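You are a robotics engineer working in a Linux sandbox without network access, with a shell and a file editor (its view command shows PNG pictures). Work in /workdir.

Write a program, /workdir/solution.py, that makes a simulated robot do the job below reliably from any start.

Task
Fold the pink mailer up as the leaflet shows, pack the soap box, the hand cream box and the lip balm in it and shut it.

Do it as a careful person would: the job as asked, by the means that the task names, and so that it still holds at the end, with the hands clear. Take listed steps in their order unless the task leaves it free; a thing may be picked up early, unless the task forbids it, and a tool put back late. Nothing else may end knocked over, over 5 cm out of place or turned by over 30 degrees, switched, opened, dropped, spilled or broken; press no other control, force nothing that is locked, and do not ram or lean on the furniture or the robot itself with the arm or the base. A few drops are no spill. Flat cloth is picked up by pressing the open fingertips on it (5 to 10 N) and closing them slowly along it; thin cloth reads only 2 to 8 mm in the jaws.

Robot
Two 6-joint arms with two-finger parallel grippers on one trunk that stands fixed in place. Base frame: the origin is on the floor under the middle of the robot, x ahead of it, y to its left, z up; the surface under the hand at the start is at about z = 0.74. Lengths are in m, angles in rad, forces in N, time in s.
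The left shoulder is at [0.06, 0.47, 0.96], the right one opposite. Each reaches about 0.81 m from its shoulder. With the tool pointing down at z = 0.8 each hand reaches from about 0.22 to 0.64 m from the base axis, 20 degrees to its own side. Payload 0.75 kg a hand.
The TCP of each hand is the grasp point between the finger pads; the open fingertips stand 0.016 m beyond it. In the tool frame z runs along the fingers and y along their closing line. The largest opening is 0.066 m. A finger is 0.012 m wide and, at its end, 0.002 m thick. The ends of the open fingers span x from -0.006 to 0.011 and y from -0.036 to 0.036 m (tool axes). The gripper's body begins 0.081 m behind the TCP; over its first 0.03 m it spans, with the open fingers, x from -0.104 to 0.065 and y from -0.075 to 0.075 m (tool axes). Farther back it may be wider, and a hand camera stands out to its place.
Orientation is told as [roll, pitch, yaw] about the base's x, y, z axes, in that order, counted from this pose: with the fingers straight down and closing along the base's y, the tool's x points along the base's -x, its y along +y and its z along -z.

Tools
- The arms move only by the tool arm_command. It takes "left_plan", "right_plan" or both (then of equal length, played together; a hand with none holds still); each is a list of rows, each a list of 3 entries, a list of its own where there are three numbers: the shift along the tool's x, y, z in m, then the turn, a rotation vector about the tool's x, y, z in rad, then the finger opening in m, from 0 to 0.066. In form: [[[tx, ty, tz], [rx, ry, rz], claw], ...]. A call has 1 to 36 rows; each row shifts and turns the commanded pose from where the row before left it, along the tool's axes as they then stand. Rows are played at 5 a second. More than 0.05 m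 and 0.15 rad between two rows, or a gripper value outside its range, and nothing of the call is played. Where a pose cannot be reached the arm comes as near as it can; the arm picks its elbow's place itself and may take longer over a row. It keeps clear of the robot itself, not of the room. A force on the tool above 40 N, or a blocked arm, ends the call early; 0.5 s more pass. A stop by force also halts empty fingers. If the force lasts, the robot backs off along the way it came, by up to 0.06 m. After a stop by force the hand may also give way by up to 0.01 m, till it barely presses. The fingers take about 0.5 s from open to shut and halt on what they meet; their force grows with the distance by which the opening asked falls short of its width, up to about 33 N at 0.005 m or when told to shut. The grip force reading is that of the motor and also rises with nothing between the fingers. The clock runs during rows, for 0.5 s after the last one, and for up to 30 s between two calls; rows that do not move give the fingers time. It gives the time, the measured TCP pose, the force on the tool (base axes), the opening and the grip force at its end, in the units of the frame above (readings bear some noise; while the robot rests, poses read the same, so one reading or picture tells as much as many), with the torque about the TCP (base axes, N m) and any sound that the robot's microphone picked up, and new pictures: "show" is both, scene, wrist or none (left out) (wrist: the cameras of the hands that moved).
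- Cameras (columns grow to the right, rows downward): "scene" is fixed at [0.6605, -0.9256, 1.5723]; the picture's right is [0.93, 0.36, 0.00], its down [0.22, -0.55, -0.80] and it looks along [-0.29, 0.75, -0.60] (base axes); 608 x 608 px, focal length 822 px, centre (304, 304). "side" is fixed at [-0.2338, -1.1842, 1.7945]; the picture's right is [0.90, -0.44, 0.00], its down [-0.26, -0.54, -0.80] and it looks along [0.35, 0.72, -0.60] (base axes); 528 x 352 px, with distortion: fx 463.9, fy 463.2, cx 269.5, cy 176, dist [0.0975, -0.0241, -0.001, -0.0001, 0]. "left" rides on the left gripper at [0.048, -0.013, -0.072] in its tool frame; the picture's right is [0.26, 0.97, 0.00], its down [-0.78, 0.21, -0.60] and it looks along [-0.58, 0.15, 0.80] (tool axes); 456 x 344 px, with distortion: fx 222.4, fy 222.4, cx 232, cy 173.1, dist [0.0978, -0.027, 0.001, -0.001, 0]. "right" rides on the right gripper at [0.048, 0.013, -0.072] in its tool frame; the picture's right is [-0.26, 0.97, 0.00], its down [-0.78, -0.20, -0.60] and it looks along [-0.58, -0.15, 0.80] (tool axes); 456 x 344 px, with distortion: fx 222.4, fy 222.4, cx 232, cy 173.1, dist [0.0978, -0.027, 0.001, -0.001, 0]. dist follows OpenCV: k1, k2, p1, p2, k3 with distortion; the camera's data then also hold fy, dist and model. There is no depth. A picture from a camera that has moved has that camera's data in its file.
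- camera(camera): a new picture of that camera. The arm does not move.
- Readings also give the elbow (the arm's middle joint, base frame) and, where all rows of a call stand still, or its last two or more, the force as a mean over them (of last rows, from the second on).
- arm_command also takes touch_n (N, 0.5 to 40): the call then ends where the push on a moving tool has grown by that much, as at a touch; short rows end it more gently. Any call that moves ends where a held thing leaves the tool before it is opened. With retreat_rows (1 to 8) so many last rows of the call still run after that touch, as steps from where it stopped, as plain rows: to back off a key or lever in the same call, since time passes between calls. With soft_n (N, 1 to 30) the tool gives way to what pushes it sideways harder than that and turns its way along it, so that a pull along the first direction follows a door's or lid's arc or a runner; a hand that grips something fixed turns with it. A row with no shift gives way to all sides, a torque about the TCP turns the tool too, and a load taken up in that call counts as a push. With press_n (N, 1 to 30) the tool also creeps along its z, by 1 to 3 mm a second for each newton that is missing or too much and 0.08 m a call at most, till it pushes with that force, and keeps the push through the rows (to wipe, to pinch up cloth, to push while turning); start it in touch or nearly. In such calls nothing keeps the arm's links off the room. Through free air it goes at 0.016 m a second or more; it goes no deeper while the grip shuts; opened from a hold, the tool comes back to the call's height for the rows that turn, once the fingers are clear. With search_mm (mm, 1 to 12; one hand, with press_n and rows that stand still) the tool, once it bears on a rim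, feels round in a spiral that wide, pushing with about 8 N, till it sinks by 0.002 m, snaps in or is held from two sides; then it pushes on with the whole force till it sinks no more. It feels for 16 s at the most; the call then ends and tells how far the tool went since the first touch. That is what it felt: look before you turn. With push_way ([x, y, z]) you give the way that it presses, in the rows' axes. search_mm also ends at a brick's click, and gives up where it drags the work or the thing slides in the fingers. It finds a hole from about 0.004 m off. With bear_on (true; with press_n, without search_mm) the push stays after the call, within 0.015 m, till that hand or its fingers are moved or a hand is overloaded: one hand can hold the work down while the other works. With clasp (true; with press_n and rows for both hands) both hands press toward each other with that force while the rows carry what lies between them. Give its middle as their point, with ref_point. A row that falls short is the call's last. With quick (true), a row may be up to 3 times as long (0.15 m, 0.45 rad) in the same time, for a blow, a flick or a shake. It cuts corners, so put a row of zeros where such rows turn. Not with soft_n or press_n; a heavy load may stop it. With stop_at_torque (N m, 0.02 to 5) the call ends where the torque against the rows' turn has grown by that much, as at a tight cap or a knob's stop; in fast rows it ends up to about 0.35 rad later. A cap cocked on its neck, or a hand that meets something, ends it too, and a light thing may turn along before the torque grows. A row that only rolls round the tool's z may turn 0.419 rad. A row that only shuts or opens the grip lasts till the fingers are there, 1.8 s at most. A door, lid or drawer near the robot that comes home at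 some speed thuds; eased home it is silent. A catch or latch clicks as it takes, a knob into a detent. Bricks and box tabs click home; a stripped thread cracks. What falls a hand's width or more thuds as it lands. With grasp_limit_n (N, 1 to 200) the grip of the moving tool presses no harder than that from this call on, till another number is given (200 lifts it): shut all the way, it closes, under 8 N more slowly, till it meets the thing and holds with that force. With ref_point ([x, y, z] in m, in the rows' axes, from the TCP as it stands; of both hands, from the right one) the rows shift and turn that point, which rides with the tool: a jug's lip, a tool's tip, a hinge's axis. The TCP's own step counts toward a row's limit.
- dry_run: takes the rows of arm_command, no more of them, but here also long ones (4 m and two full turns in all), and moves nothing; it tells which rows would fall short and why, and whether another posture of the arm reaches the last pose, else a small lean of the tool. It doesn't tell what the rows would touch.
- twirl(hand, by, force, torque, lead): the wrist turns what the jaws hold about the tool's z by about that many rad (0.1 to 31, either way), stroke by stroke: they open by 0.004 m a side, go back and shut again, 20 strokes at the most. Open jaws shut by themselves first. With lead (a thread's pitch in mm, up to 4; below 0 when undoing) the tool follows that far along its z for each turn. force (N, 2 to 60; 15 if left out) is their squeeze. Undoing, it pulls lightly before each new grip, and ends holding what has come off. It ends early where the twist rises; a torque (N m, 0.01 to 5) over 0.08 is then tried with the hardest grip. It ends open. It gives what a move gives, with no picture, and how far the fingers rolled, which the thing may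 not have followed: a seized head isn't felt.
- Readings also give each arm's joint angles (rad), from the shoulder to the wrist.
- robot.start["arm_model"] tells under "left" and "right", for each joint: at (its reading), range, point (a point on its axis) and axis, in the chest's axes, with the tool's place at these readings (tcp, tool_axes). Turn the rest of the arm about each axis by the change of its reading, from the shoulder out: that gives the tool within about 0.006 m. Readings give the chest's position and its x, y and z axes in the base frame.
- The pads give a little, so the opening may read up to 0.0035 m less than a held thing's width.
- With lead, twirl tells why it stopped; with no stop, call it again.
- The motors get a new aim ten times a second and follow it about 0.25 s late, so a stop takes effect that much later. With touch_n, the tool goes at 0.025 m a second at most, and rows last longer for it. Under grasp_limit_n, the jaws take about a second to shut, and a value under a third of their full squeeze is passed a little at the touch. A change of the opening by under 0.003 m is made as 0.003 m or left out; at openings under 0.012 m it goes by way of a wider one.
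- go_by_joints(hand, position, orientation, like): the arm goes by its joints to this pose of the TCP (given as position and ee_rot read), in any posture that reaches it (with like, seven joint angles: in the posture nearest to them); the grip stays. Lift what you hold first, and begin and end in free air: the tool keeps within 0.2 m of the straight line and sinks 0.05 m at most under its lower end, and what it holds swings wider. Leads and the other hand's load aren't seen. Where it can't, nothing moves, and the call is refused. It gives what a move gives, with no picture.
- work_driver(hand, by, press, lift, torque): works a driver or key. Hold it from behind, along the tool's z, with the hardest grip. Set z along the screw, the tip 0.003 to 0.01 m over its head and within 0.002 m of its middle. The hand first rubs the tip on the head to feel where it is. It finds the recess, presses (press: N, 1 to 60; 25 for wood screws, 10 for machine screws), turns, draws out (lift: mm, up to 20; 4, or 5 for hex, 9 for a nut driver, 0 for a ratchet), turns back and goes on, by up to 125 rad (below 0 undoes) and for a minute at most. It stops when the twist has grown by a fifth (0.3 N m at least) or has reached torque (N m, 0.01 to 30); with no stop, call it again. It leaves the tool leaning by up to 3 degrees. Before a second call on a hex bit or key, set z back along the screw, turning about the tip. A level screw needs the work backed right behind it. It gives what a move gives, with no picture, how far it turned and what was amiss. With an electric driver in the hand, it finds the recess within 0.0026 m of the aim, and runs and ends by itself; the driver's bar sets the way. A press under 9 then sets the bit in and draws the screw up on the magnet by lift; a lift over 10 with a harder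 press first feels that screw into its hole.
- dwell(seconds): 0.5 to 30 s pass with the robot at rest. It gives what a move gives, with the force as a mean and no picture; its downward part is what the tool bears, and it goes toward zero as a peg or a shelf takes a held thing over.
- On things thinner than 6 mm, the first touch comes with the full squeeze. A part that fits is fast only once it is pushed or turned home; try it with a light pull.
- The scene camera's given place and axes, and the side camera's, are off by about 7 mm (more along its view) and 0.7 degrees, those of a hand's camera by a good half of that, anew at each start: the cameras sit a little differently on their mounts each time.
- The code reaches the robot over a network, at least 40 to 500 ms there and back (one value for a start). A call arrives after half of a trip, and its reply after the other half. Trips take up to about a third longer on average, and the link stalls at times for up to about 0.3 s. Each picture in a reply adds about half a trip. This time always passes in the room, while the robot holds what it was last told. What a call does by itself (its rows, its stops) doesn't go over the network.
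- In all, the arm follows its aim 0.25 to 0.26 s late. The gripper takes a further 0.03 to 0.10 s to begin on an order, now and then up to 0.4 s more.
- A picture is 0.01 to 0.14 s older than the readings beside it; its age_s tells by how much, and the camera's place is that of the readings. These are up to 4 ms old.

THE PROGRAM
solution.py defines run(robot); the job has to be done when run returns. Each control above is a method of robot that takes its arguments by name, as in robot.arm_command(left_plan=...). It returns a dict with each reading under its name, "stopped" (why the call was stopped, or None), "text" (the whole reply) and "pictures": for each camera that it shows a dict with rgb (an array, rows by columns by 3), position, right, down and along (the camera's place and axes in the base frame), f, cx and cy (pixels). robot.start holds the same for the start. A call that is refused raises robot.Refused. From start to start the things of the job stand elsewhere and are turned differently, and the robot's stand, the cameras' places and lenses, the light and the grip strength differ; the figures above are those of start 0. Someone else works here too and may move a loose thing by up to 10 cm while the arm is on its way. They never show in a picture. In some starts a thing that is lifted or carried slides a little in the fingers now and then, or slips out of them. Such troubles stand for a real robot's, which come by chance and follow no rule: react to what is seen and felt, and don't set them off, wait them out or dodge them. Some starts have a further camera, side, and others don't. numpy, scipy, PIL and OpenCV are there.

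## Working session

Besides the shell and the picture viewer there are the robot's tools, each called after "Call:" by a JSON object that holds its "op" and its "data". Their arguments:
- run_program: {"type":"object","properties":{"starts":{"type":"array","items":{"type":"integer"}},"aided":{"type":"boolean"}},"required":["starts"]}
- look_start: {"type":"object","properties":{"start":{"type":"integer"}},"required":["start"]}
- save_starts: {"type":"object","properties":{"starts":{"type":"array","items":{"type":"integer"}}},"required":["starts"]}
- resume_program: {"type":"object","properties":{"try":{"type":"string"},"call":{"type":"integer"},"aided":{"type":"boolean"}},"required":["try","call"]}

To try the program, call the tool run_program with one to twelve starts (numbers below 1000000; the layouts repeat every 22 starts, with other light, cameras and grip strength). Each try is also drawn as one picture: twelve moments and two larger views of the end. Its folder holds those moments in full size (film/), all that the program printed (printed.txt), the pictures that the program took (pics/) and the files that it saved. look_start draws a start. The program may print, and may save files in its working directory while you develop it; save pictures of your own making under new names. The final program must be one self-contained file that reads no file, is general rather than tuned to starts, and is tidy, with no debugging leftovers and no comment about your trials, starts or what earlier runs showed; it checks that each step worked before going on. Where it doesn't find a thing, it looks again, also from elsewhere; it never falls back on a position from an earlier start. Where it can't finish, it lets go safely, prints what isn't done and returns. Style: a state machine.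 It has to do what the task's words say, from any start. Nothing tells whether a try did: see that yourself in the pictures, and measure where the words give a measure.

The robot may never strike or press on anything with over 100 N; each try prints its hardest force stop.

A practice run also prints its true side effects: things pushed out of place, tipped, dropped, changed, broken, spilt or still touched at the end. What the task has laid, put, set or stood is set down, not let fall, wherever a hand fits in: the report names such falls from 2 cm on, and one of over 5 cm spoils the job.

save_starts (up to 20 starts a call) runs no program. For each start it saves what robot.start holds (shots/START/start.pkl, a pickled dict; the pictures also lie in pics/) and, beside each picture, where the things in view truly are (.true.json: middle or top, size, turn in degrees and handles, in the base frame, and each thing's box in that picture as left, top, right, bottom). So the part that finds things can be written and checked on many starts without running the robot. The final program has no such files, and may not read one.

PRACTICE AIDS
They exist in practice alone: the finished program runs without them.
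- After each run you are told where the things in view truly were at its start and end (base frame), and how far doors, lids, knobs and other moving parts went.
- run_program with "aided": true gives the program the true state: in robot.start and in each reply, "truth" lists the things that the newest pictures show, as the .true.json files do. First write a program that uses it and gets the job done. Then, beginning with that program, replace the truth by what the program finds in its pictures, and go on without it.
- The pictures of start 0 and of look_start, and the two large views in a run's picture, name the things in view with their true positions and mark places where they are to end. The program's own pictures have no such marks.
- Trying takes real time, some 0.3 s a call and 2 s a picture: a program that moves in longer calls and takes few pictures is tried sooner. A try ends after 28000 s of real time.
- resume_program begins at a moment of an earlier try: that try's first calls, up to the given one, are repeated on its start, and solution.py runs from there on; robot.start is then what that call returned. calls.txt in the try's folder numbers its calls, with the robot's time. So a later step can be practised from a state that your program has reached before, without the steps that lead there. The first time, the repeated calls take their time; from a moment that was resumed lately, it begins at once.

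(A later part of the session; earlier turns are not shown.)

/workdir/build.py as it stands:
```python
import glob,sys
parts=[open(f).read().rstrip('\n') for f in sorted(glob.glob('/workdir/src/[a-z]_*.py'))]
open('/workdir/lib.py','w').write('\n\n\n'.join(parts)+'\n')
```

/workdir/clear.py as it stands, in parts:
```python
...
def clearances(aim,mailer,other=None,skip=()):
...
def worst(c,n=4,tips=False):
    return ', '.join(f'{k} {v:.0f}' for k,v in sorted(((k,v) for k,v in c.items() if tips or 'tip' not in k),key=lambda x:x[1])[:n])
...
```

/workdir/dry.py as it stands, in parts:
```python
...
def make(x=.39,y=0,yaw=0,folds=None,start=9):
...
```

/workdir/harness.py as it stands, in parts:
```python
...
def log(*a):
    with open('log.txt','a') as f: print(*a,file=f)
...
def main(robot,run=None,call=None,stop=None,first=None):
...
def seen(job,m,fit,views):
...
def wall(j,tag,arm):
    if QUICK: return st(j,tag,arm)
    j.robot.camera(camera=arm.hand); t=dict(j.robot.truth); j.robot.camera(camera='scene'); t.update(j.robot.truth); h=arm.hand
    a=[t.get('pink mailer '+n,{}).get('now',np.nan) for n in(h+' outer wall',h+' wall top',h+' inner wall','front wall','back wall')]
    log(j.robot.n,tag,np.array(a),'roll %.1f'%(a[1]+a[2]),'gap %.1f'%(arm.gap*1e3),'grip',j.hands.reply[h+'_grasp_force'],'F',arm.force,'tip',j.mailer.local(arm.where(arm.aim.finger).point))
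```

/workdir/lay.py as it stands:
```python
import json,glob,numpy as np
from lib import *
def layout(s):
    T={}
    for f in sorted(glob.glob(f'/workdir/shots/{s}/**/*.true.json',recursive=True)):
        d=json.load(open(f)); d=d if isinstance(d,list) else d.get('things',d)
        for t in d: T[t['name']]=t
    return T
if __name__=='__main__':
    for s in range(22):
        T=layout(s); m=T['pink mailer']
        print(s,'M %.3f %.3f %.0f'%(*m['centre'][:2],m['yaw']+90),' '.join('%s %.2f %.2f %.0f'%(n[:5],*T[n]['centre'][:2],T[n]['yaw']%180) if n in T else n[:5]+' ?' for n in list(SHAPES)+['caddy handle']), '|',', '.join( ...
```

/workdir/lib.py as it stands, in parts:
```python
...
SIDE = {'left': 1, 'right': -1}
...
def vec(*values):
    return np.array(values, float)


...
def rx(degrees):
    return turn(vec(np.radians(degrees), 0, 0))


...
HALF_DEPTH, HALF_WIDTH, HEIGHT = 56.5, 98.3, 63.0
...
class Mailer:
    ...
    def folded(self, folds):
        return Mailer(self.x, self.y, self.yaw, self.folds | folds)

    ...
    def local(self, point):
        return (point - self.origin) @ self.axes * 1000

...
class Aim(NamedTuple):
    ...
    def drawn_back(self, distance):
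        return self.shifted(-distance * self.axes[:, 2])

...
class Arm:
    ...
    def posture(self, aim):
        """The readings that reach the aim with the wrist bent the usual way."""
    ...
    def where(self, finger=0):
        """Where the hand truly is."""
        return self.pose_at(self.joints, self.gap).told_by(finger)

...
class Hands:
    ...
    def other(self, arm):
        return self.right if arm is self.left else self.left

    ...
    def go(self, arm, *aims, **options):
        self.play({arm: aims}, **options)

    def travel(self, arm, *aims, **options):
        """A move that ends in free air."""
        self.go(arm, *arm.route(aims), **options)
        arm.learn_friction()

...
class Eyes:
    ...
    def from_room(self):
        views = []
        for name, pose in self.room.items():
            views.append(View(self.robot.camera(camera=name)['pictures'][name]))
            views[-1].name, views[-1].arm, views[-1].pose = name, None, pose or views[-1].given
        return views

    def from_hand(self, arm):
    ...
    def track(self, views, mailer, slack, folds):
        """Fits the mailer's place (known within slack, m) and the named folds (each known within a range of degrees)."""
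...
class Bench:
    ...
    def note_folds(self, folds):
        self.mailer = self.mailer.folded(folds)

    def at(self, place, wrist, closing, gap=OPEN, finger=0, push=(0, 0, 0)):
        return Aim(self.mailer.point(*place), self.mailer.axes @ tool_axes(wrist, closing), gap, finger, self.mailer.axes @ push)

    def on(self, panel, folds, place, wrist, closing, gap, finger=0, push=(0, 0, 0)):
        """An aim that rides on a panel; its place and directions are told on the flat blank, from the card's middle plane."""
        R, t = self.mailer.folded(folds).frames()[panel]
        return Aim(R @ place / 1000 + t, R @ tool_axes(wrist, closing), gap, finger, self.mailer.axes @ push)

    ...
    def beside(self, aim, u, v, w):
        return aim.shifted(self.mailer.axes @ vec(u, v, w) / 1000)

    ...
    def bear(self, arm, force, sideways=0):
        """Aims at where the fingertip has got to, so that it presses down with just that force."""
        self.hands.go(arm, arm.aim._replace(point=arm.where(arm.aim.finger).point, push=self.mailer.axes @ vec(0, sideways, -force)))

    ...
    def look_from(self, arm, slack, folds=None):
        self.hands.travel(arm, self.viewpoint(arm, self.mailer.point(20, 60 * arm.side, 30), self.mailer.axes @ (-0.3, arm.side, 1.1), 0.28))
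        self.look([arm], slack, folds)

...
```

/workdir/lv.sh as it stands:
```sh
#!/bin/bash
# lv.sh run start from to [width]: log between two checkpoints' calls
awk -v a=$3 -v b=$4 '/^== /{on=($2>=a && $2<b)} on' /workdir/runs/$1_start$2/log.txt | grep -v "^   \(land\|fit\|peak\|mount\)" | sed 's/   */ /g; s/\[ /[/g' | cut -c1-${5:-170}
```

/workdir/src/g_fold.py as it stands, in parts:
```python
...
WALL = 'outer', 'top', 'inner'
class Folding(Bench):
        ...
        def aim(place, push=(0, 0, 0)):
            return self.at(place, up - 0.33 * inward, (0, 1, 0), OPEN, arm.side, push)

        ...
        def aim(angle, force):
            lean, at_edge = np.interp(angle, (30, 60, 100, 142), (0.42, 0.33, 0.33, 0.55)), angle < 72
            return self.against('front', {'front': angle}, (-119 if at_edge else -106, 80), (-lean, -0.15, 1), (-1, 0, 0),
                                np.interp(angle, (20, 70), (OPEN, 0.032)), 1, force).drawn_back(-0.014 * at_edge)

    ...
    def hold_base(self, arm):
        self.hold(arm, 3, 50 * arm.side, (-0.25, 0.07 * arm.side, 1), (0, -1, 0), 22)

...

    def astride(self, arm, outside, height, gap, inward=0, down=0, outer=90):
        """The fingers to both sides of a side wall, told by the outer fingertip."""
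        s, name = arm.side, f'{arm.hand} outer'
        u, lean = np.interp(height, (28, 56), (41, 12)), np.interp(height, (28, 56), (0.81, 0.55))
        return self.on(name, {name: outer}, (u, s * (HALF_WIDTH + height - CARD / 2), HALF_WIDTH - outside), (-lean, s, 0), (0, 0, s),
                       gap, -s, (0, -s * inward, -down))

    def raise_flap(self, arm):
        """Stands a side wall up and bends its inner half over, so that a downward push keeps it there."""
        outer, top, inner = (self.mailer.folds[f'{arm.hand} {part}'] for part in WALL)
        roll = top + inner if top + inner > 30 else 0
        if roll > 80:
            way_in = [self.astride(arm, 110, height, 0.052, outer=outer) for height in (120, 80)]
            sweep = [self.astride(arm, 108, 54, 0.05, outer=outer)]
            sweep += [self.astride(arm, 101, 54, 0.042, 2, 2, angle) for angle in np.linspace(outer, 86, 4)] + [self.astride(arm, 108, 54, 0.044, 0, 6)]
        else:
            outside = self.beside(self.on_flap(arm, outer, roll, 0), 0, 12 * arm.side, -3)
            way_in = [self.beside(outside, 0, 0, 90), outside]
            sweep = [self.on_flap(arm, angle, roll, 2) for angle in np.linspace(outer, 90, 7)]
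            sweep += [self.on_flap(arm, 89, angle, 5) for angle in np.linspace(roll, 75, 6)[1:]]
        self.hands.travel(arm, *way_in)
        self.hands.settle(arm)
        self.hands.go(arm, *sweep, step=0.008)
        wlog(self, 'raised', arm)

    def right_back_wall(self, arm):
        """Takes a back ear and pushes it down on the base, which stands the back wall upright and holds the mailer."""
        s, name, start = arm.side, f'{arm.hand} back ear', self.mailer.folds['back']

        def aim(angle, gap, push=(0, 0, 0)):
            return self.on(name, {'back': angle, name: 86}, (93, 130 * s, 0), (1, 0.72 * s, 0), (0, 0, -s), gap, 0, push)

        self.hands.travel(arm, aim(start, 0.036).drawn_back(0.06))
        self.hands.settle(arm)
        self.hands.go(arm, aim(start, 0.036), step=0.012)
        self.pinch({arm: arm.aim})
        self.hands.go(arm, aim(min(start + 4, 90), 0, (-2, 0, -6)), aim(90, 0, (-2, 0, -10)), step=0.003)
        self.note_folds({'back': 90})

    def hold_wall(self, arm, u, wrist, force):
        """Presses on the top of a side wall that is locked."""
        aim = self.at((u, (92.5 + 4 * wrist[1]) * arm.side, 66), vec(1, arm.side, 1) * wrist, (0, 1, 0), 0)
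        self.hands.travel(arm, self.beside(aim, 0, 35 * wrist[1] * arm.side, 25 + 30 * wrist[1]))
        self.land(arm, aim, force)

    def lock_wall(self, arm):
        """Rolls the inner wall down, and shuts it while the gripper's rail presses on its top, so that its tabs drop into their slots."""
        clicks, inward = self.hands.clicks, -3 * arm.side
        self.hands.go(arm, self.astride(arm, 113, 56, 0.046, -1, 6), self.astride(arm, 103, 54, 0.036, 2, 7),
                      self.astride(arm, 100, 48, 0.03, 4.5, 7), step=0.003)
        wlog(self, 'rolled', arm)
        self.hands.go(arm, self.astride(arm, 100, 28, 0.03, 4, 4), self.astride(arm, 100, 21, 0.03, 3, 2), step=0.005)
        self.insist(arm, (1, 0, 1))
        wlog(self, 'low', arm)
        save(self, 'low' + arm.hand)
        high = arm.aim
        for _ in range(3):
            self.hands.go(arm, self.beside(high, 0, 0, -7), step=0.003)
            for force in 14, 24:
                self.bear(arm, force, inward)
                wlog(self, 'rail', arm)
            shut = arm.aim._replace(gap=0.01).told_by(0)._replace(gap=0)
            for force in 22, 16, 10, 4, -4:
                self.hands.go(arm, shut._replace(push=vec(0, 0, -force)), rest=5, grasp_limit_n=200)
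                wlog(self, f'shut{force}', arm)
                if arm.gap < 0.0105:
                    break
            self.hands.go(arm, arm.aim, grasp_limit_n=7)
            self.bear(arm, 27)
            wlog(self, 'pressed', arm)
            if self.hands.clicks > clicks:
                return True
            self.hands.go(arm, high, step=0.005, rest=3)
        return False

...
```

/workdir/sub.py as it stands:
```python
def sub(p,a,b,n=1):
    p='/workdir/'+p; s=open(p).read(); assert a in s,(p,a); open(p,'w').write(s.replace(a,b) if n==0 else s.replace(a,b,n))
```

```bash
cd /workdir && cat t9.py dry.py clear.py
```

```text
import dry,clear,sys,io,contextlib,re
from lay import *
def low():
    P=np.vstack([p for f,h,a,m in dry.TRACE for p in clear.parts(a).values()]); return P[P[:,2]<TABLE+.028]
for s in map(int,sys.argv[1:]):
    m=layout(s)['pink mailer']; j=dry.make(*m['centre'][:2],m['yaw']+90); j.far=rim_points(j.mailer)[:,0].max(); clear.FOOT[0]=j.far+.033
    out=io.StringIO()
    with contextlib.redirect_stdout(out):
        j.lay_straight(); j.lift_wing(); j.note_folds({'left wing':24}); j.look_around(); j.raise_back(); j.note_folds({'back':39,'left wing':10}); j.look_around()
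        j.fold_back(); j.note_folds({'back':78}); j.look_around(); j.fold_front(); j.note_folds({'front':88}); j.look_around()
    print('--',s,round(j.far,3)); seen=set()
    for l in out.getvalue().split('\n'):
        bad=re.findall(r'MISS \d+|Q6 \d+|\S+\|(?:hand|platform|table|easel|caddy) -?\d+|(?:rail|cam|brk|wrist)\|[^,]+',l)
        k=(l.split(' ')[0],l.split(' ')[1:2] and l.split(' ')[1],tuple(re.sub(r' -?\d+','',b) for b in bad))
        if bad and k not in seen: seen.add(k); print('  ',*k[:2],bad)
P=low()
for x in np.arange(.24,.66,.04):
    q=P[abs(P[:,0]-x)<.02]
    if len(q): print('x %.2f y %.2f %.2f'%(x,q[:,1].min(),q[:,1].max()),end='; ')
"""offline: plays Job methods with a perfect arm; reports reach, joints, clearances"""
import lib,pickle,numpy as np,harness,inspect,clear
from lib import *
np.set_printoptions(precision=0,suppress=True,linewidth=220)
lib.wlog=lib.st=lib.truth=lib.save=lib.seen=lambda *a,**k:None; lib.log=lambda *a:None
class Fake:
    def __init__(s,start): s.start=start
VERB=0; STATE={}; TRACE=[]; LIMIT=6
_folded=Mailer.folded; _init=Aim.__new__
def make(x=.39,y=0,yaw=0,folds=None,start=9):
    j=Job(Fake(pickle.load(open(f'/workdir/shots/{start}/start.pkl','rb')))); j.mailer=Mailer(x,y,yaw,folds); H=j.hands
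    for name in('on','against'):
        if hasattr(j,name):
            def wrap(f):
                def g(panel,folds,*a,**k):
                    aim=f(panel,folds,*a,**k); STATE[id(aim.axes)]=(aim.axes,j.mailer.folded(folds),panel); return aim
                return g
            setattr(j,name,wrap(getattr(j,name)))
    def play(paths,step=.03,rest=0,**k):
        f=[x for x in inspect.stack()[1:] if x.function not in('go','travel','play','settle','<lambda>','travel_both')][0]
        res={a:dict(miss=0,Q=[],C={}) for a in paths}
        for aims in zip(*paths.values()):
            a0={arm:arm.aim for arm in paths}
            for i in range(1,5):
                for arm,aim in zip(paths,aims): arm.command(a0[arm].toward(aim,i/4))
                for arm,aim in zip(paths,aims):
                    r=res[arm]; r['Q'].append(arm.wanted); r['miss']=max(r['miss'],arm.miss(arm.aim,arm.wanted))
                    s=STATE.get(id(aim.axes))
                    if i==4 or (i==2 and not s):
                        m=s[1] if s else j.mailer; TRACE.append((f.function,arm.hand,arm.aim,m))
                        for kk,v in clear.clearances(arm.aim,m,H.other(arm).aim).items(): r['C'][kk]=min(v,r['C'].get(kk,999))
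        for arm,r in res.items():
            arm.joints=arm.wanted.copy(); arm.gap=max(arm.aim.gap,.002); Q=np.degrees(r['Q'])
            C={k:v for k,v in r['C'].items() if v<(LIMIT+8 if k.endswith(('hand','platform','table','caddy','easel')) else LIMIT) and ('tip' not in k or v<-1 or 'hand' in k)}
            bad=r['miss']>.001 or np.abs(Q[:,4]).min()<14 or C
            if bad or VERB: print(f'{f.function}:{f.lineno}',arm.hand[0],'MISS %.0f'%(r['miss']*1e3) if r['miss']>.001 else '',Q[-1],'Q6 %.0f'%np.abs(Q[:,4]).min() if np.abs(Q[:,4]).min()<20 else '',harness.short(clear.worst(C,5,True)))
    H.play=play; H.wait=lambda s:None; H.settle=lambda *a,**k:None; j.look=lambda *a,**k:None; j.land=lambda arm,aim,f:H.travel(arm,j.beside(aim,0,0,8),aim)
    H.play({a:[j.parked(a)] for a in (j.left,j.right)})
    return j
"""dev only: clearances between gripper parts and the mailer, table, platform, other hand"""
import numpy as np,pickle,cv2
from lib import *
np.set_printoptions(precision=0,suppress=True,linewidth=220)
def _hex(c,n=(5,5,7)):
    c=np.array(c,float).reshape(2,2,2,3); out=[]
    for k,a in enumerate(np.linspace(0,1,n[2])):
        for i,b in enumerate(np.linspace(0,1,n[0])):
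            for j,d in enumerate(np.linspace(0,1,n[1])):
                if k in(0,n[2]-1) or i in(0,n[0]-1) or j in(0,n[1]-1):
                    p=c[0]*(1-a)+c[1]*a; p=p[0]*(1-b)+p[1]*b; out.append(p[0]*(1-d)+p[1]*d)
    return np.array(out)
def _box(x,y,z,n=(6,6,4)): return _hex([(a,b,c) for c in z for a in x for b in y],n)
FING=_hex([(x,y,16) for x in(-1,9) for y in(0,2)]+[(x,y,-42) for x in(-28,22) for y in(0,24)],(5,3,13))
ROOT=_box((-28,22),(0,24),(-42,-66),(5,3,4))
FIX={'rail':_box((-32,25),(-75,75),(-80,-95),(6,14,4)),'cam':_box((25,65),(-30,30),(-70,-110),(5,6,5)),
     'brk':_box((-104,-32),(-22,22),(-92,-130),(8,5,5)),'wrist':_box((-32,32),(-35,35),(-95,-230),(6,6,12))}
FOOT=[.66]
def parts(aim):
    g=aim.gap*500; P={}
    for s,n in((1,'f+'),(-1,'f-')):
        F=(np.vstack([FING,ROOT])+(0,g,0))*(1,s,1); P[n+'tip']=F[F[:,2]>4]; P[n]=F[F[:,2]<=4]
    P.update(FIX)
    return {k:v/1000@aim.axes.T+aim.tcp for k,v in P.items()}
def plate_dist(P,plate,R,t):
    q=(P-t)@R; o=plate.outline[:,:2]; e=np.roll(o,-1,0)-o; d=q[:,None,:2]-o
    s=np.clip((d*e).sum(-1)/(e*e).sum(-1),0,1); d2=np.linalg.norm(d-s[...,None]*e,axis=-1).min(1)
    cr=((o[:,1]>q[:,None,1])!=(np.roll(o,-1,0)[:,1]>q[:,None,1]))&(q[:,None,0]<o[:,0]+e[:,0]*(q[:,None,1]-o[:,1])/(e[:,1]+1e-12))
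    d2=np.where(cr.sum(1)%2,0,d2); dz=np.abs(q[:,2])-plate.half[2]
    return np.where(d2>0,np.hypot(d2,np.maximum(dz,0)),dz)
def clearances(aim,mailer,other=None,skip=()):
    P=parts(aim); out={}
    for name,(R,t) in mailer.frames().items():
        for k,p in P.items():
            if (k,name) in skip or name in skip or k in skip: continue
            out[f'{k}|{name}']=plate_dist(p,PANELS[name][3],R,t).min()*1000
    for k,p in P.items():
        if 'tip' not in k and k not in('f+','f-'): out[f'{k}|table']=(p[:,2].min()-TABLE)*1000
        out[f'{k}|caddy']=np.max([np.abs(p[:,0]-.375)-.07,p[:,1]+.335,p[:,2]-TABLE-.15],axis=0).min()*1000
        out[f'{k}|easel']=np.max([(FOOT[0]+.7*(p[:,2]-TABLE)-p[:,0])*.82,np.abs(p[:,1])-.27],axis=0).min()*1000
        out[f'{k}|platform']=np.maximum(p[:,0]-.18,p[:,2]-.83).min()*1000
    if other is not None:
        from scipy.spatial import cKDTree
        O=cKDTree(np.vstack(list(parts(other).values())))
        for k,p in P.items(): out[f'{k}|hand']=O.query(p)[0].min()*1000
    return out
def worst(c,n=4,tips=False):
    return ', '.join(f'{k} {v:.0f}' for k,v in sorted(((k,v) for k,v in c.items() if tips or 'tip' not in k),key=lambda x:x[1])[:n])
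def reach(arm,aim):
    q=arm.posture(aim); return np.degrees(q),round(1000*arm.miss(aim,q))

def best_pose(arm,make_aim,x0,scale,samples,skip=(),n=400,cap=25,seed=0):
    """random search of the parameters of make_aim for the largest clearance over samples [(mailer, other aim)]"""
    rng=np.random.default_rng(seed); q0=arm.posture(make_aim(np.array(x0,float)))
    def score(x):
        aim=make_aim(x); q=arm.inverse(aim,q0); C={}
        for m,o in samples:
            for k,v in clearances(aim,m,o,skip).items():
                if 'tip' not in k or 'hand' in k: C[k]=min(v-(8 if k.endswith(('hand','platform','table','caddy')) else 0),C.get(k,999))
        v=np.array(list(C.values()))
        return min(v.min(),cap)-0.05*np.clip(cap-v,0,None).sum()-3000*max(0,arm.miss(aim,q)-.0003)-max(0,22-abs(np.degrees(q[4])))-max(0,45-np.degrees(q[2]))*.3-.5*np.sum(((x-x0)/scale)**2),C,q
    x=np.array(x0,float); x0=x.copy(); b=score(x)
    for i in range(n):
        y=x+rng.normal(size=len(x))*scale*(1-i/n)**2*(rng.random(len(x))<.6); s=score(y)
        if s[0]>b[0]: x,b=y,s
    print(np.round(x,2).tolist(),'score %.0f'%b[0],worst(b[1],5,True),np.degrees(b[2])); return x

def best_path(arm,make,x0,scale,skip=(),n=200,cap=15,seed=0,soft=()):
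    """make(x) -> [(aim, mailer, other aim)]; random search for the largest clearance"""
    rng=np.random.default_rng(seed); q0=arm.posture(make(np.array(x0,float))[0][0])
    def score(x):
        C={}; q=q0; pen=0; Q=[]
        for aim,m,o in make(x):
            q=arm.inverse(aim,q); Q.append(np.degrees(q))
            pen=max(pen,3000*max(0,arm.miss(aim,q)-.0003)+max(0,22-abs(Q[-1][4]))+max(0,45-Q[-1][2])*.3+max(0,abs(Q[-1][5])-160)+max(0,abs(Q[-1][3])-160))
            for k,v in clearances(aim,m,o,skip).items():
                if 'tip' not in k or 'hand' in k: C[k]=min(v-(10 if k.endswith(('hand','platform','table','caddy')) else 0)+(cap-2 if k.startswith('f') and k.split('|')[1] in soft else 0),C.get(k,999))
        v=np.array(list(C.values()))
        return min(v.min(),cap)-0.05*np.clip(cap-v,0,None).sum()-pen-.3*np.sum(((x-x0)/scale)**2),C,Q
    x=np.array(x0,float); x0=x.copy(); b=score(x)
    for i in range(n):
        y=x+rng.normal(size=len(x))*scale*(1-i/n)**1.5*(rng.random(len(x))<.6); s=score(y)
        if s[0]>b[0]: x,b=y,s
    print(np.round(x,2).tolist(),'score %.0f'%b[0],harness_short(worst(b[1],4,True)),b[2][0],b[2][-1],flush=True); return x
def harness_short(s): return s.replace('left ','L.').replace('right ','R.')
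def cl(a): return (np.cos(np.radians(a)),np.sin(np.radians(a)),0)
```

```bash
cd /workdir && python - <<'E'
from sub import sub
g='src/g_fold.py'
sub(g,'''    def astride(self, arm, outside, height, gap, inward=0, down=0, outer=90):''','''    def astride(self, arm, outside, height, gap, inward=0, down=0, outer=90, tilt=0):''')
sub(g,'''(-lean, s, 0), (0, 0, s),''','''(-lean, s, -tilt), (0, 0, s),''')
sub(g,'''            way_in = [self.astride(arm, 110, height, 0.052, outer=outer) for height in (120, 80)]
            sweep = [self.astride(arm, 108, 54, 0.05, outer=outer)]
            sweep += [self.astride(arm, 101, 54, 0.042, 2, 2, angle) for angle in np.linspace(outer, 86, 4)] + [self.astride(arm, 108, 54, 0.044, 0, 6)]
''','''            way_in = [self.astride(arm, 114, height, 0.056, 0, 0, outer, 0.25) for height in (120, 56)]
            sweep = [self.astride(arm, 112, 48, 0.056, 0, 0, outer, 0.25)]
            sweep += [self.astride(arm, 101, 48, 0.052, 2, 0, angle, 0.3) for angle in np.linspace(outer, 87, 4)]
            sweep += [self.astride(arm, 104, 50, 0.046, 0, 6)]
''')
sub(g,'''        wlog(self, 'raised', arm)

''','''        self.note_folds({f'{arm.hand} {part}': angle for part, angle in zip(WALL, (85, 60, 35))})
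        wlog(self, 'raised', arm)

''')
sub(g,'''        """Takes a back ear and pushes it down on the base, which stands the back wall upright and holds the mailer."""''',
'''        """Holds the back wall by an ear, just short of upright: leaning either way, it would be in the way of the side wall's top."""''')
sub(g,'''        self.note_folds({'back': 90})
''','''        self.note_folds({'back': 90})
        on_base, upright = arm.where()._replace(gap=0, push=vec(0, 0, -3)), seen_angle()
        for rise in np.arange(2, 9, 1.3):
            self.hands.go(arm, self.beside(on_base, rise, 0, rise))
            if upright - seen_angle() > 2.8:
                break
''')
sub(g,'''        self.hands.travel(arm, aim(start, 0.036).drawn_back(0.06))
''','''        def seen_angle():
            views = self.eyes.from_room() + [self.eyes.from_hand(arm) for arm in self.arms]
            mailer, fit = self.eyes.track(views, self.mailer, 0.004, {'back': (84, 96)})
            seen(self, mailer, fit, views)
            log('   back', mailer.folds['back'], self.robot.all.get('pink mailer back wall', {}).get('now'), self.mailer.local(arm.where().point), arm.force)
            return mailer.folds['back']

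        self.hands.travel(arm, aim(start, 0.036).drawn_back(0.06))
''')
sub(g,'''            for force in 14, 24:
''','''            for force in 12, 18:
''')
sub(g,'''for force in 22, 16, 10, 4, -4:''','''for force in 18, 12, 6, -4:''')
sub(g,'''            self.bear(arm, 27)
''','''            self.bear(arm, 22)
''')
sub('harness.py',"j.robot.camera(camera='scene'); t.update(j.robot.truth); h=arm.hand","j.robot.camera(camera='scene'); t.update(j.robot.truth); h=arm.hand\n    if 'pink mailer back wall' not in t: j.robot.camera(camera=j.hands.other(arm).hand); t.update(j.robot.truth)")
E
python build.py; cat > t21.py <<'E'
import dry
from dry import *
F={'front':88,'back':78,'lid':-8,'left wing':10,'left outer':50,'left top':41,'left inner':65,'right outer':14}|{f'{h} {w} ear':85 for h in SIDE for w in('front','back')}
j=make(.395,.02,0,F); j.hold_base(j.right); j.look_from(j.left,0); j.raise_flap(j.left)
print('R'); F|={'left outer':90,'left top':90,'left inner':90,'right outer':50,'right top':41,'right inner':65,'back':89}
j=make(.395,.02,0,F); j.hold_base(j.left); j.look_from(j.right,0); j.raise_flap(j.right)
E
python t21.py; cat > solution.py <<'E'
import sys; sys.path.insert(0,'/workdir')
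from harness import *
def run(robot):
    main(robot,'070_start7',438,stop=lambda j: j.tries[j.state]>=2)
E
```

```text
hold:993 r  [  56.   48.   76.  -13.   46. -116.]  f+tip|base -1, f-tip|base -1
raise_flap:1352 l MISS 226 [ 57.  34.  98. 135. -38.  91.] Q6 8 f+tip|L.inner -1, f+|L.inner -1, f-|L.outer 4, f-|L.top 5, rail|hand 7
R
hold:993 l  [  54.   42.   87.  -14.   40. -117.]  f-tip|base -1, f+tip|base -1
raise_flap:1350 r  [ 41.  32. 127. 159.  38.  73.]  brk|caddy -3, wrist|caddy 4
raise_flap:1352 r MISS 222 [ 60.  39.  88. 139. -43.  88.] Q6 6 f-tip|R.inner -1, f-|R.inner -1, f+|R.outer 4, f+|R.top 5, rail|hand 7
```

```bash
cd /workdir && cat > t22.py <<'E'
import dry,clear
from dry import *
for hand in 'left','right':
  F={'front':88,'back':82,'lid':-8,'left wing':10}|{f'{h} {w} ear':85 for h in SIDE for w in('front','back')}
  j=make(.395,.02,0,F); arm=getattr(j,hand); s=arm.side; name=f'{hand} outer'; other=j.at((3,-50*s,3),(-0.25,-0.07*s,1),(0,-1,0),0)
  for lean,u in (0,0),(.2,0),(.8,25),(1.1,30):
    out=[]
    for outer,tilt in (40,.2),(50,.25),(62,.3),(75,.3),(87,.3),(90,0):
        f={name:outer,f'{hand} top':41,f'{hand} inner':65}
        a=j.on(name,f,(u,s*(98.3+46),-2),(-lean,s,-tilt),(0,0,s),.052,-s)
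        q=np.degrees(arm.posture(a)); c=clear.clearances(a,j.mailer.folded(f),other,(f'{hand} inner',name,f'{hand} top'))
        out.append(f'{q[3]:.0f}/{q[4]:.0f}/{q[5]:.0f} {clear.worst(c,1,True)}')
    print(hand,lean,' ; '.join(out))
E
python t22.py
```

```text
left 0 97/55/120 f+tip|left back ear 24 ; 90/47/130 f+tip|left back ear 25 ; 76/39/147 cam|left wing 15 ; 47/35/172 cam|left wing 11 ; 22/41/-154 f-tip|left front ear 4 ; -0/61/-131 f-tip|left front ear 3
left 0.2 117/51/102 f+tip|left front ear 24 ; 113/40/109 f+tip|left front ear 24 ; 100/28/124 f-tip|left front ear 21 ; 55/19/171 f-tip|left front ear 12 ; 12/27/-145 f-tip|left front ear 3 ; -12/49/-120 f-tip|left front ear 1
left 0.8 170/57/66 rail|table 10 ; 175/46/59 f+tip|left back ear 16 ; -175/32/45 f-tip|left back ear 20 ; -141/19/8 f-tip|left back ear 11 ; -89/20/-46 f-tip|left back ear 2 ; -59/39/-75 f-tip|left back ear -0
left 1.1 -172/61/59 rail|table 4 ; -168/52/48 f+tip|left back ear 13 ; -157/41/32 f+|left front ear 15 ; -133/32/3 f-tip|left back ear 12 ; -104/31/-31 f-tip|left back ear 3 ; -76/42/-58 f-|left back ear -0
right 0 100/52/122 wrist|caddy 0 ; 92/44/133 wrist|caddy 23 ; 75/36/153 f+tip|right front ear 21 ; 44/35/-172 f+tip|right front ear 12 ; 20/43/-147 f+tip|right front ear 4 ; -0/66/-129 f+tip|right front ear 3
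right 0.2 122/47/104 wrist|caddy -0 ; 116/37/111 wrist|caddy 23 ; 99/25/130 f+tip|right front ear 21 ; 45/19/-172 f+tip|right front ear 12 ; 8/30/-138 f+tip|right front ear 3 ; -11/55/-119 f+tip|right front ear 1
right 0.8 177/52/65 rail|table 10 ; -178/41/57 f-tip|right back ear 16 ; -166/29/40 f+tip|right back ear 20 ; -124/18/-6 f+tip|right back ear 11 ; -76/23/-58 f+tip|right back ear 2 ; -54/43/-80 f+tip|right back ear -0
right 1.1 -167/57/56 rail|table 4 ; -161/48/45 f-tip|right back ear 13 ; -149/38/27 f-|right front ear 15 ; -122/30/-6 f+tip|right back ear 12 ; -93/31/-41 f+tip|right back ear 3 ; -69/45/-65 f+|right back ear -0
```

```bash
cd /workdir && python - <<'E'
from sub import sub
g='src/g_fold.py'
s=open(g).read()
a=s.index("    def astride("); b=s.index("    def raise_flap")
s=s[:a]+'''    def astride(self, arm, outside, height, gap, inward=0, down=0, outer=90, tilt=0):
        """The fingers to both sides of a side wall, told by the outer fingertip."""
        s = arm.side
        u, lean = np.interp(height, (28, 56), (41, 12)), np.interp(height, (28, 56), (0.81, 0.55))
        place = vec(u, HALF_WIDTH, 0) + rx(outer - 90) @ vec(0, outside - HALF_WIDTH, height)
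        return self.at(place * (1, s, 1), (-lean - 0.8 * tilt, s * tilt, 1), (0, -1, s * tilt), gap, -s, (0, -s * inward, -down))

'''+s[b:]
open(g,'w').write(s)
sub(g,'''outer, 0.25) for height in (120, 56)]
            sweep = [self.astride(arm, 112, 48, 0.056, 0, 0, outer, 0.25)]
            sweep += [self.astride(arm, 101, 48, 0.052, 2, 0, angle, 0.3) for angle in np.linspace(outer, 87, 4)]
''','''outer, 0.7) for height in (125, 65)]
            sweep = [self.astride(arm, 111, 48, 0.058, 0, 0, outer, 0.7)]
            sweep += [self.astride(arm, 101, 47, 0.052, 2, 0, angle, 0.7) for angle in np.linspace(outer, 87, 4)]
''')
sub(g,"self.astride(arm, 114, height, 0.056,","self.astride(arm, 112, height, 0.058,")
E
python build.py; python t21.py
```

```text
hold:993 r  [  56.   48.   76.  -13.   46. -116.]  f+tip|base -1, f-tip|base -1
raise_flap:1350 l  [  50.   27.  130. -153.   31.   33.]  f+tip|L.inner -1, f+|L.inner 3
raise_flap:1352 l  [ 57.  34.  98. -45.  38. -89.]  f+tip|L.inner -1, f-|L.inner -1, f+|L.inner -1, f-|L.top -1, f-|L.outer -1
R
hold:993 l  [  54.   42.   87.  -14.   40. -117.]  f-tip|base -1, f+tip|base -1
raise_flap:1350 r  [  54.   29.  123. -142.   29.   25.]  f-tip|R.inner -1, f-|R.inner 3
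raise_flap:1352 r  [ 60.  39.  88. -41.  43. -92.]  f-tip|R.inner -1, f+|R.inner -1, f-|R.inner -1, f+|R.top -1, f+|R.outer -1
```

Call:
{"op": "resume_program", "data": {"try": "070_start7", "call": 438, "aided": true}}

```text
start 7: the program ran to its end; ended at 1381 s after 337 calls; force stops 1, the hardest at 40 N; side effects: none; picture: runs/074_start7/film.png
truly, at the start (base frame, m): pink mailer middle [0.304, 0.03, 0.741], turned -102.0 degrees; soap box middle [0.313, -0.315, 0.748], turned 43.0 degrees; pink mailer inside top [0.308, 0.029, 0.743], turned -102.0 degrees; hand cream box middle [0.394, -0.226, 0.748], turned 86.0 degrees; lip balm middle [0.484, 0.231, 0.748], turned -93.0 degrees; pink mailer right back ear middle [0.363, -0.106, 0.741], turned to 0.0 degrees (shut 90.0, open 0.0); pink mailer front wall middle [0.219, 0.049, 0.741], turned to 0.0 degrees (shut 90.0, open 0.0); pink mailer right wall top middle [0.269, -0.131, 0.741], turned to 0.0 degrees (shut 90.0, open 0.0); pink mailer right outer wall middle [0.276, -0.097, 0.741], turned to -0.0 degrees (shut 90.0, open 0.0); pink mailer right inner wall middle [0.261, -0.165, 0.741], turned to 0.0 degrees (shut 90.0, open 0.0); pink mailer left outer wall middle [0.332, 0.157, 0.741], turned to -0.0 degrees (shut 90.0, open 0.0); pink mailer left front ear middle [0.246, 0.165, 0.741], turned to -0.0 degrees (shut 90.0, open 0.0); pink mailer back wall middle [0.391, 0.011, 0.741], turned to -0.0 degrees (shut 90.0, open 0.0); pink mailer left wall top middle [0.34, 0.191, 0.741], turned to 0.0 degrees (shut 90.0, open 0.0); pink mailer right lid wing middle [0.451, -0.116, 0.741], turned to 0.0 degrees (shut 90.0, open 0.0); pink mailer left back ear middle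 [0.415, 0.128, 0.741], turned to 0.0 degrees (shut 90.0, open 0.0)
truly, at the end (base frame, m): pink mailer middle [0.329, 0.029, 0.742], turned -87.0 degrees; soap box middle [0.328, -0.038, 0.751], turned -179.0 degrees; pink mailer inside top [0.333, 0.029, 0.743], turned -87.0 degrees; hand cream box middle [0.325, 0.004, 0.751], turned -4.0 degrees; lip balm middle [0.355, 0.072, 0.751], turned -116.0 degrees; pink mailer left lid wing middle [0.339, 0.12, 0.846], turned to 80.9 degrees (shut 90.0, open 0.0); pink mailer right lid wing middle [0.353, -0.071, 0.848], turned to 52.4 degrees (shut 90.0, open 0.0); pink mailer left wall top middle [0.325, 0.124, 0.805], turned to 81.6 degrees (shut 90.0, open 0.0); pink mailer tuck flap middle [0.332, 0.029, 0.931], turned to 0.9 degrees (shut 90.0, open 0.0); pink mailer right wall top middle [0.334, -0.066, 0.804], turned to 94.9 degrees (shut 90.0, open 0.0); pink mailer left outer wall middle [0.324, 0.127, 0.773], turned to 89.6 degrees (shut 90.0, open 0.0); pink mailer left inner wall middle [0.325, 0.12, 0.775], turned to 97.7 degrees (shut 90.0, open 0.0); pink mailer right outer wall middle [0.334, -0.069, 0.773], turned to 89.6 degrees (shut 90.0, open 0.0); pink mailer lid middle [0.365, 0.031, 0.855], turned to 23.9 degrees (shut 90.0, open 0.0); pink mailer right inner wall middle [0.334, -0.063, 0.773], turned to 85.4 degrees (shut 90.0, open 0.0); pink mailer right back ear middle [0.366, -0.064, 0.772], turned to 89.5 degrees (shut 90.0, open 0.0)
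truly, parts that move: pink mailer right back ear turns from 90 (shut) to 0 (open) degrees: 0 at the start, -4.1 to 122.1 on the way, 89.5 at the end; pink mailer front wall turns from 90 (shut) to 0 (open) degrees: 0 at the start, 0 to 147.5 on the way, 89.5 at the end; pink mailer right wall top turns from 90 (shut) to 0 (open) degrees: 0 at the start, 0 to 98.2 on the way, 94.9 at the end; pink mailer right outer wall turns from 90 (shut) to 0 (open) degrees: -0 at the start, -0 to 90.4 on the way, 89.6 at the end; pink mailer right inner wall turns from 90 (shut) to 0 (open) degrees: 0 at the start, -0.1 to 108.1 on the way, 85.4 at the end; pink mailer left outer wall turns from 90 (shut) to 0 (open) degrees: -0 at the start, -4.4 to 90.4 on the way, 89.6 at the end; pink mailer left front ear turns from 90 (shut) to 0 (open) degrees: -0 at the start, -26.5 to 148.3 on the way, 89.5 at the end; pink mailer back wall turns from 90 (shut) to 0 (open) degrees: -0 at the start, -0 to 123.9 on the way, 89.4 at the end
pack the lip balm: the lip balm is not where it was
fold the lid's wings in: stopped in row 9 (right hand): the force on the tool passed its limit at 40 N (the readings are from after the stop); the commanded pose is now the measured one
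fold the lid's wings in: the fingers missed the card
```

```bash
cd /workdir; ./lv.sh 074 7 0 9999 150 | sed 's/[LR]\.\(front\|back\) ear [0-9]*\/[0-9]* *//g'
```

```text
== 438 lock the left wall (0) t=848
 #448 SEEN 0.407 0.025 3 share 0.96 n 1114 err -2 2 -0| R.inner 0/6
455 raised [84.5 66.9 25.7 88.3 72.3] roll 92.6 gap 48.4 grip 0.3 F [-1.9 2.2 3.8] tip [3.5 63.2 76.1]
#460 pinched r tip [33.7 -96.4 46.8] lag [0.3 -1. -0.1] F [-0.8 -0.1 -0.2] gap 1.8
 #465 SEEN 0.407 0.022 3 share 0.95 n 517 err -2 -0 1| back 92/92 L.top 60/71 L.inner 35/25 R.in
 back 92.23744079525069 91.8 [19. -95.9 36.9] [2.7 2.7 5.9]
 #470 SEEN 0.407 0.022 3 share 0.95 n 508 err -2 0 1| back 92/91 L.top 60/71 L.inner 35/24 R.inner 0/6
 back 91.8250097424319 91.4 [19. -96.1 37.2] [0. 0.2 -0.3]
 #475 SEEN 0.407 0.022 3 share 0.91 n 503 err -2 0 1| back 92/91 L.top 60/71 L.inner 35/24 R.inner 0/6
 back 91.89168620147466 91.4 [18.9 -96.1 37.1] [-0.4 0.2 0. ]
 #480 SEEN 0.407 0.022 3 share 0.93 n 501 err -2 -0 1| back 92/91 L.top 60/71 L.inner 35/24 R.inner 0/6
 back 91.81670416995031 91.4 [18.9 -96.1 37.1] [-1. -0.7 1. ]
 #485 SEEN 0.408 0.022 3 share 0.92 n 517 err -3 1 0| back 92/91 L.top 60/72 L.inner 35/24 R.inner 0/6
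 back 91.85481525063281 90.9 [20.8 -95.4 40.4] [-0.9 -0.5 -0.9]
 #490 SEEN 0.408 0.022 4 share 0.89 n 498 err -3 1 1| back 92/91 L.top 60/73 L.inner 35/24 R.inner 0/6
 back 91.65761900702327 90.6 [21.9 -95.4 41.3] [-1.4 -0.8 -1.2]
 #495 SEEN 0.409 0.022 4 share 0.88 n 491 err -3 1 1| back 91/90 L.top 60/74 L.inner 35/24 R.inner 0/6
 back 91.24249589414826 89.9 [24.3 -95.3 42.9] [-1.7 0.3 -2.2]
499 rolled [89.6 85.3 60.7 88.2 nan] roll 146.0 gap 30.9 grip 1.2 F [0.6 1.5 2.5] tip [13. 91.3 42.9]
503 low [89.5 98. 62.5 88.2 89.2] roll 160.5 gap 29.3 grip 2.8 F [-1.7 2.1 2.4] tip [41.1 90.9 19.3]
== 503 lock the left wall (1) t=923
507 rail [88.9 82.8 82.1 88.2 89.3] roll 164.9 gap 29.3 grip 0.1 F [-2.3 3.9 9.1] tip [37.8 86.9 8.6]
510 rail [88.9 83.5 81.7 85.4 89.3] roll 165.2 gap 28.6 grip 0.1 F [-3.5 5.8 23.8] tip [36.9 84.9 8.6]
513 shut18 [90. 70.7 109.5 85.4 89.2] roll 180.2 gap 9.1 grip 32.7 F [3.1 -3.3 13.1] tip [35.2 77. 8.1]
517 pressed [90.1 73.3 106.9 85.4 89.3] roll 180.2 gap 9.7 grip 8.5 F [-1.4 3.8 26.7] tip [34.9 76.6 8.1]
522 rail [89.9 78.1 101.1 85.4 88.8] roll 179.2 gap 30.7 grip 1.5 F [-2.7 6.4 14.8] tip [42.3 94.4 9.1]
525 rail [90.4 78.4 100.8 85.4 88.6] roll 179.2 gap 30.4 grip 0.3 F [0.8 4.6 26.4] tip [41.8 94.2 8.1]
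528 shut18 [90.4 79. 101.4 82.7 88.2] roll 180.4 gap 9.6 grip 32.9 F [-0.1 -4. 14.2] tip [35.9 80.1 8.4]
532 pressed [90.4 78.9 101.4 82.7 88.2] roll 180.3 gap 11.7 grip 8.9 F [-3.6 7.6 28.9] tip [36.1 80.3 8.4]
537 rail [89.7 77.6 101.6 83. 88.2] roll 179.2 gap 29.3 grip 0.0 F [-2.2 6.2 14.5] tip [42.1 92.5 8.1]
540 rail [90. 77.7 101.5 83. 88.1] roll 179.2 gap 29.3 grip 0.0 F [-3. 7.2 23.7] tip [41.4 92.2 7.7]
543 shut18 [89.7 79.8 100.5 83.4 87.8] roll 180.3 gap 9.0 grip 33.1 F [2.8 -5.3 13.2] tip [38.1 78. 8.5]
 #544 ! heard: click, click
547 pressed [90.4 80.2 100.2 85.9 87.8] roll 180.4 gap 10.0 grip 9.5 F [-3.7 7.4 29.4] tip [37.8 78.7 8.7]
 #557 SEEN 0.431 0.027 -7 share 0.89 n 1125 err -2 1 1| back 88/? lid -12/? L.outer 89/90 L.top 90/80 L.inner 90/99 
== 557 lock the right wall (0) t=976
 #565 SEEN 0.432 0.029 -7 share 0.92 n 725 err -2 3 1| L.top 90/80 L.inner 90/99 R.outer 20/? R.inner 0/6
569 raised [80.1 84. 21.1 88. 87.4] roll 105.1 gap 48.4 grip 0.1 F [-1.4 -2.2 2.1] tip [2.5 -65.7 69.3]
577 rolled [90.4 86. 60.7 88.1 87.7] roll 146.7 gap 30.2 grip 3.4 F [-2.8 -4.8 4.5] tip [12.8 -98.1 39.4]
582 low [89.7 97.3 61.9 nan 87.7] roll 159.2 gap 29.6 grip 2.2 F [-3. -1.7 -1.3] tip [39.4 -94.9 18.7]
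== 582 lock the right wall (1) t=1026
586 rail [89.1 97.5 63.7 nan 87.8] roll 161.2 gap 30.2 grip 3.3 F [1. -3.5 12.7] tip [41. -94.8 11.4]
589 rail [89.1 97.9 63.1 88.7 87.8] roll 161.0 gap 30.2 grip 3.6 F [0. -4.2 27.2] tip [40.9 -94.3 11.4]
592 shut18 [88.9 84.1 82.7 nan 87.8] roll 166.8 gap 23.0 grip 30.1 F [7.1 8.9 11.9] tip [39.5 -83.6 11.3]
595 shut12 [89. 82.9 84.4 nan 87.8] roll 167.3 gap 22.5 grip 28.5 F [4.2 6.8 9. ] tip [39.3 -84.1 11.2]
598 shut6 [89. 80.1 88.6 nan 87.8] roll 168.7 gap 21.1 grip 30.4 F [1.2 5. 4.4] tip [39.2 -85.8 11.8]
601 shut-4 [89.9 72.2 108. nan 87.4] roll 180.2 gap 9.0 grip 33.0 F [-0.1 -0.1 -2.1] tip [44.8 -88.8 15.2]
 #603 ! heard: click, click
605 pressed [89.6 87.1 93.3 nan 89.1] roll 180.4 gap 9.6 grip 8.3 F [3.3 1.6 22.6] tip [44. -88.8 11.5]
 #615 SEEN 0.440 0.027 -3 share 0.85 n 1018 err -0 0 1| back 90/? lid -14/? L.top 90/80 L.inner 90/99 R.outer 93/90
== 615 pack the soap box (0) t=1061
#620 gripped soap box r tip [-108.9 -347.7 4.1] lag [-1. -0.8 0.4] F [1.3 -0.1 2.3] gap 43.6
 #626 SEEN 0.440 0.027 -3 share 0.86 n 358 err -0 0 1| L.top 90/80
#632 set down r tip [1.1 -37.9 4.3] lag [2. 0.7 2.2] F [-1.1 -0.4 8. ] gap 43.6
 #640 SEEN 0.438 0.025 -3 share 0.86 n 1004 err -1 1 0| L.top 90/80 L.inner 90/99 L.wing 10/8 R.wing -1/0
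 in box soap box 1.09
== 640 pack the hand cream box (0) t=1099
#646 gripped hand cream box r tip [95.6 -255.2 3.6] lag [1.3 -2. 0.9] F [0. -0.7 0.7] gap 26.9
 #654 SEEN 0.438 0.024 -2 share 0.80 n 479 err -1 -0 1| L.top 90/80 L.inner 90/99
#666 set down r tip [5.3 -3.2 13.6] lag [1.3 -5.9 -7.6] F [-1.2 0.9 5.6] gap 26.8
 #674 SEEN 0.438 0.022 -3 share 0.88 n 978 err -1 1 0| L.top 90/80 L.inner 90/99
 in box hand cream box 1.51
== 674 pack the lip balm (0) t=1160
MISHAP the lip balm is not where it was
 #687 SEEN 0.438 0.022 -3 share 0.87 n 1010 err -1 1 0| L.top 90/80 L.inner 90/99 L.wing 10/8 R.wing -2/0
 in box lip balm 0.0
== 687 pack the lip balm (1) t=1193
 items {'lip ': [528.0, 375.0, [-5.0, -3.0]]} 4036
#711 gripped lip balm l tip [79.1 356.2 4.8] lag [-3.3 2. -0.3] F [-0.7 -0.7 0.8] gap 41.1
 #717 SEEN 0.438 0.020 -3 share 0.97 n 643 err -1 -1 0| L.top 90/80 L.inner 90/99
#720 set down l tip [2.8 43.4 8.7] lag [1.6 0.6 -1.9] F [-0.8 -0.3 6.6] gap 41.2
 #728 SEEN 0.435 0.027 -4 share 0.86 n 993 err -2 1 0| L.top 90/80 L.inner 90/99 L.wing 8/8 R.wing -3/0
 in box lip balm 0.96
== 728 fold the lid's wings in (0) t=1264
#736 pinched l tip [70.4 113. 134.2] lag [0.2 0.2 -1.6] F [-3.3 2. 0.1] gap 1.8
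#736 pinched r tip [76.6 -112.8 132.1] lag [-1.2 -0.6 -0.6] F [2.5 0.6 0.5] gap 1.8
#737 wings l tip [-21.5 78.7 77.4] lag [5.1 7.7 1.8] F [-1.4 -3.1 3.4] gap 3.5
#737 wings r tip [-20.9 -83.6 77.9] lag [4.5 -2.7 1.2] F [-0.6 2.3 4. ] gap 4.0
 #740 T: ([0.438, 0.025, 0.741], -5, 0) R.lid wing 90, L.lid wing 89, L.top 80, R.top 87, L.front ear 90, L.inner 99, R.inner 92, L.outer 90, R.outer 
 #743 STOP stopped in row 9 (right hand): the force on the tool passed its limit at 40 N (the reading [-1.4, 0.6, 1.1] [-0.4, 0.5, -0.7]
MISHAP stopped in row 9 (right hand): the force on the tool passed its limit at 40 N (the readings are from after the stop); the commanded pose is now
 #751 SEEN 0.321 0.017 6 share 1.04 n 998 err -2 -1 -0| lid 20/18 L.top 90/80 L.inner 90/99 L.wing 79/78 R.wing 24/61
== 751 fold the lid's wings in (1) t=1332
#762 pinched l tip [10.8 96.2 121. ] lag [-1.7 -3.7 0.4] F [1.2 -1.4 -0.6] gap 2.9
#762 pinched r tip [15.4 -129.4 91.1] lag [6.8 17. 35. ] F [-0.1 0.6 4.1] gap 0.0
MISHAP the fingers missed the card
 #774 SEEN 0.327 0.028 3 share 1.03 n 1064 err -2 -1 0| lid 24/24 L.top 90/82 L.inner 90/98 L.wing 74/81 R.wing 48/52
== 774 fold the lid's wings in (2) t=1378
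HALT
 #775 T: ([0.329, 0.029, 0.742], 3, 0) L.lid wing 81, R.lid wing 52, L.top 82, R.top 95, L.outer 90, L.inner 98, R.outer 90, lid 24, R.inner 85, R.bac
```

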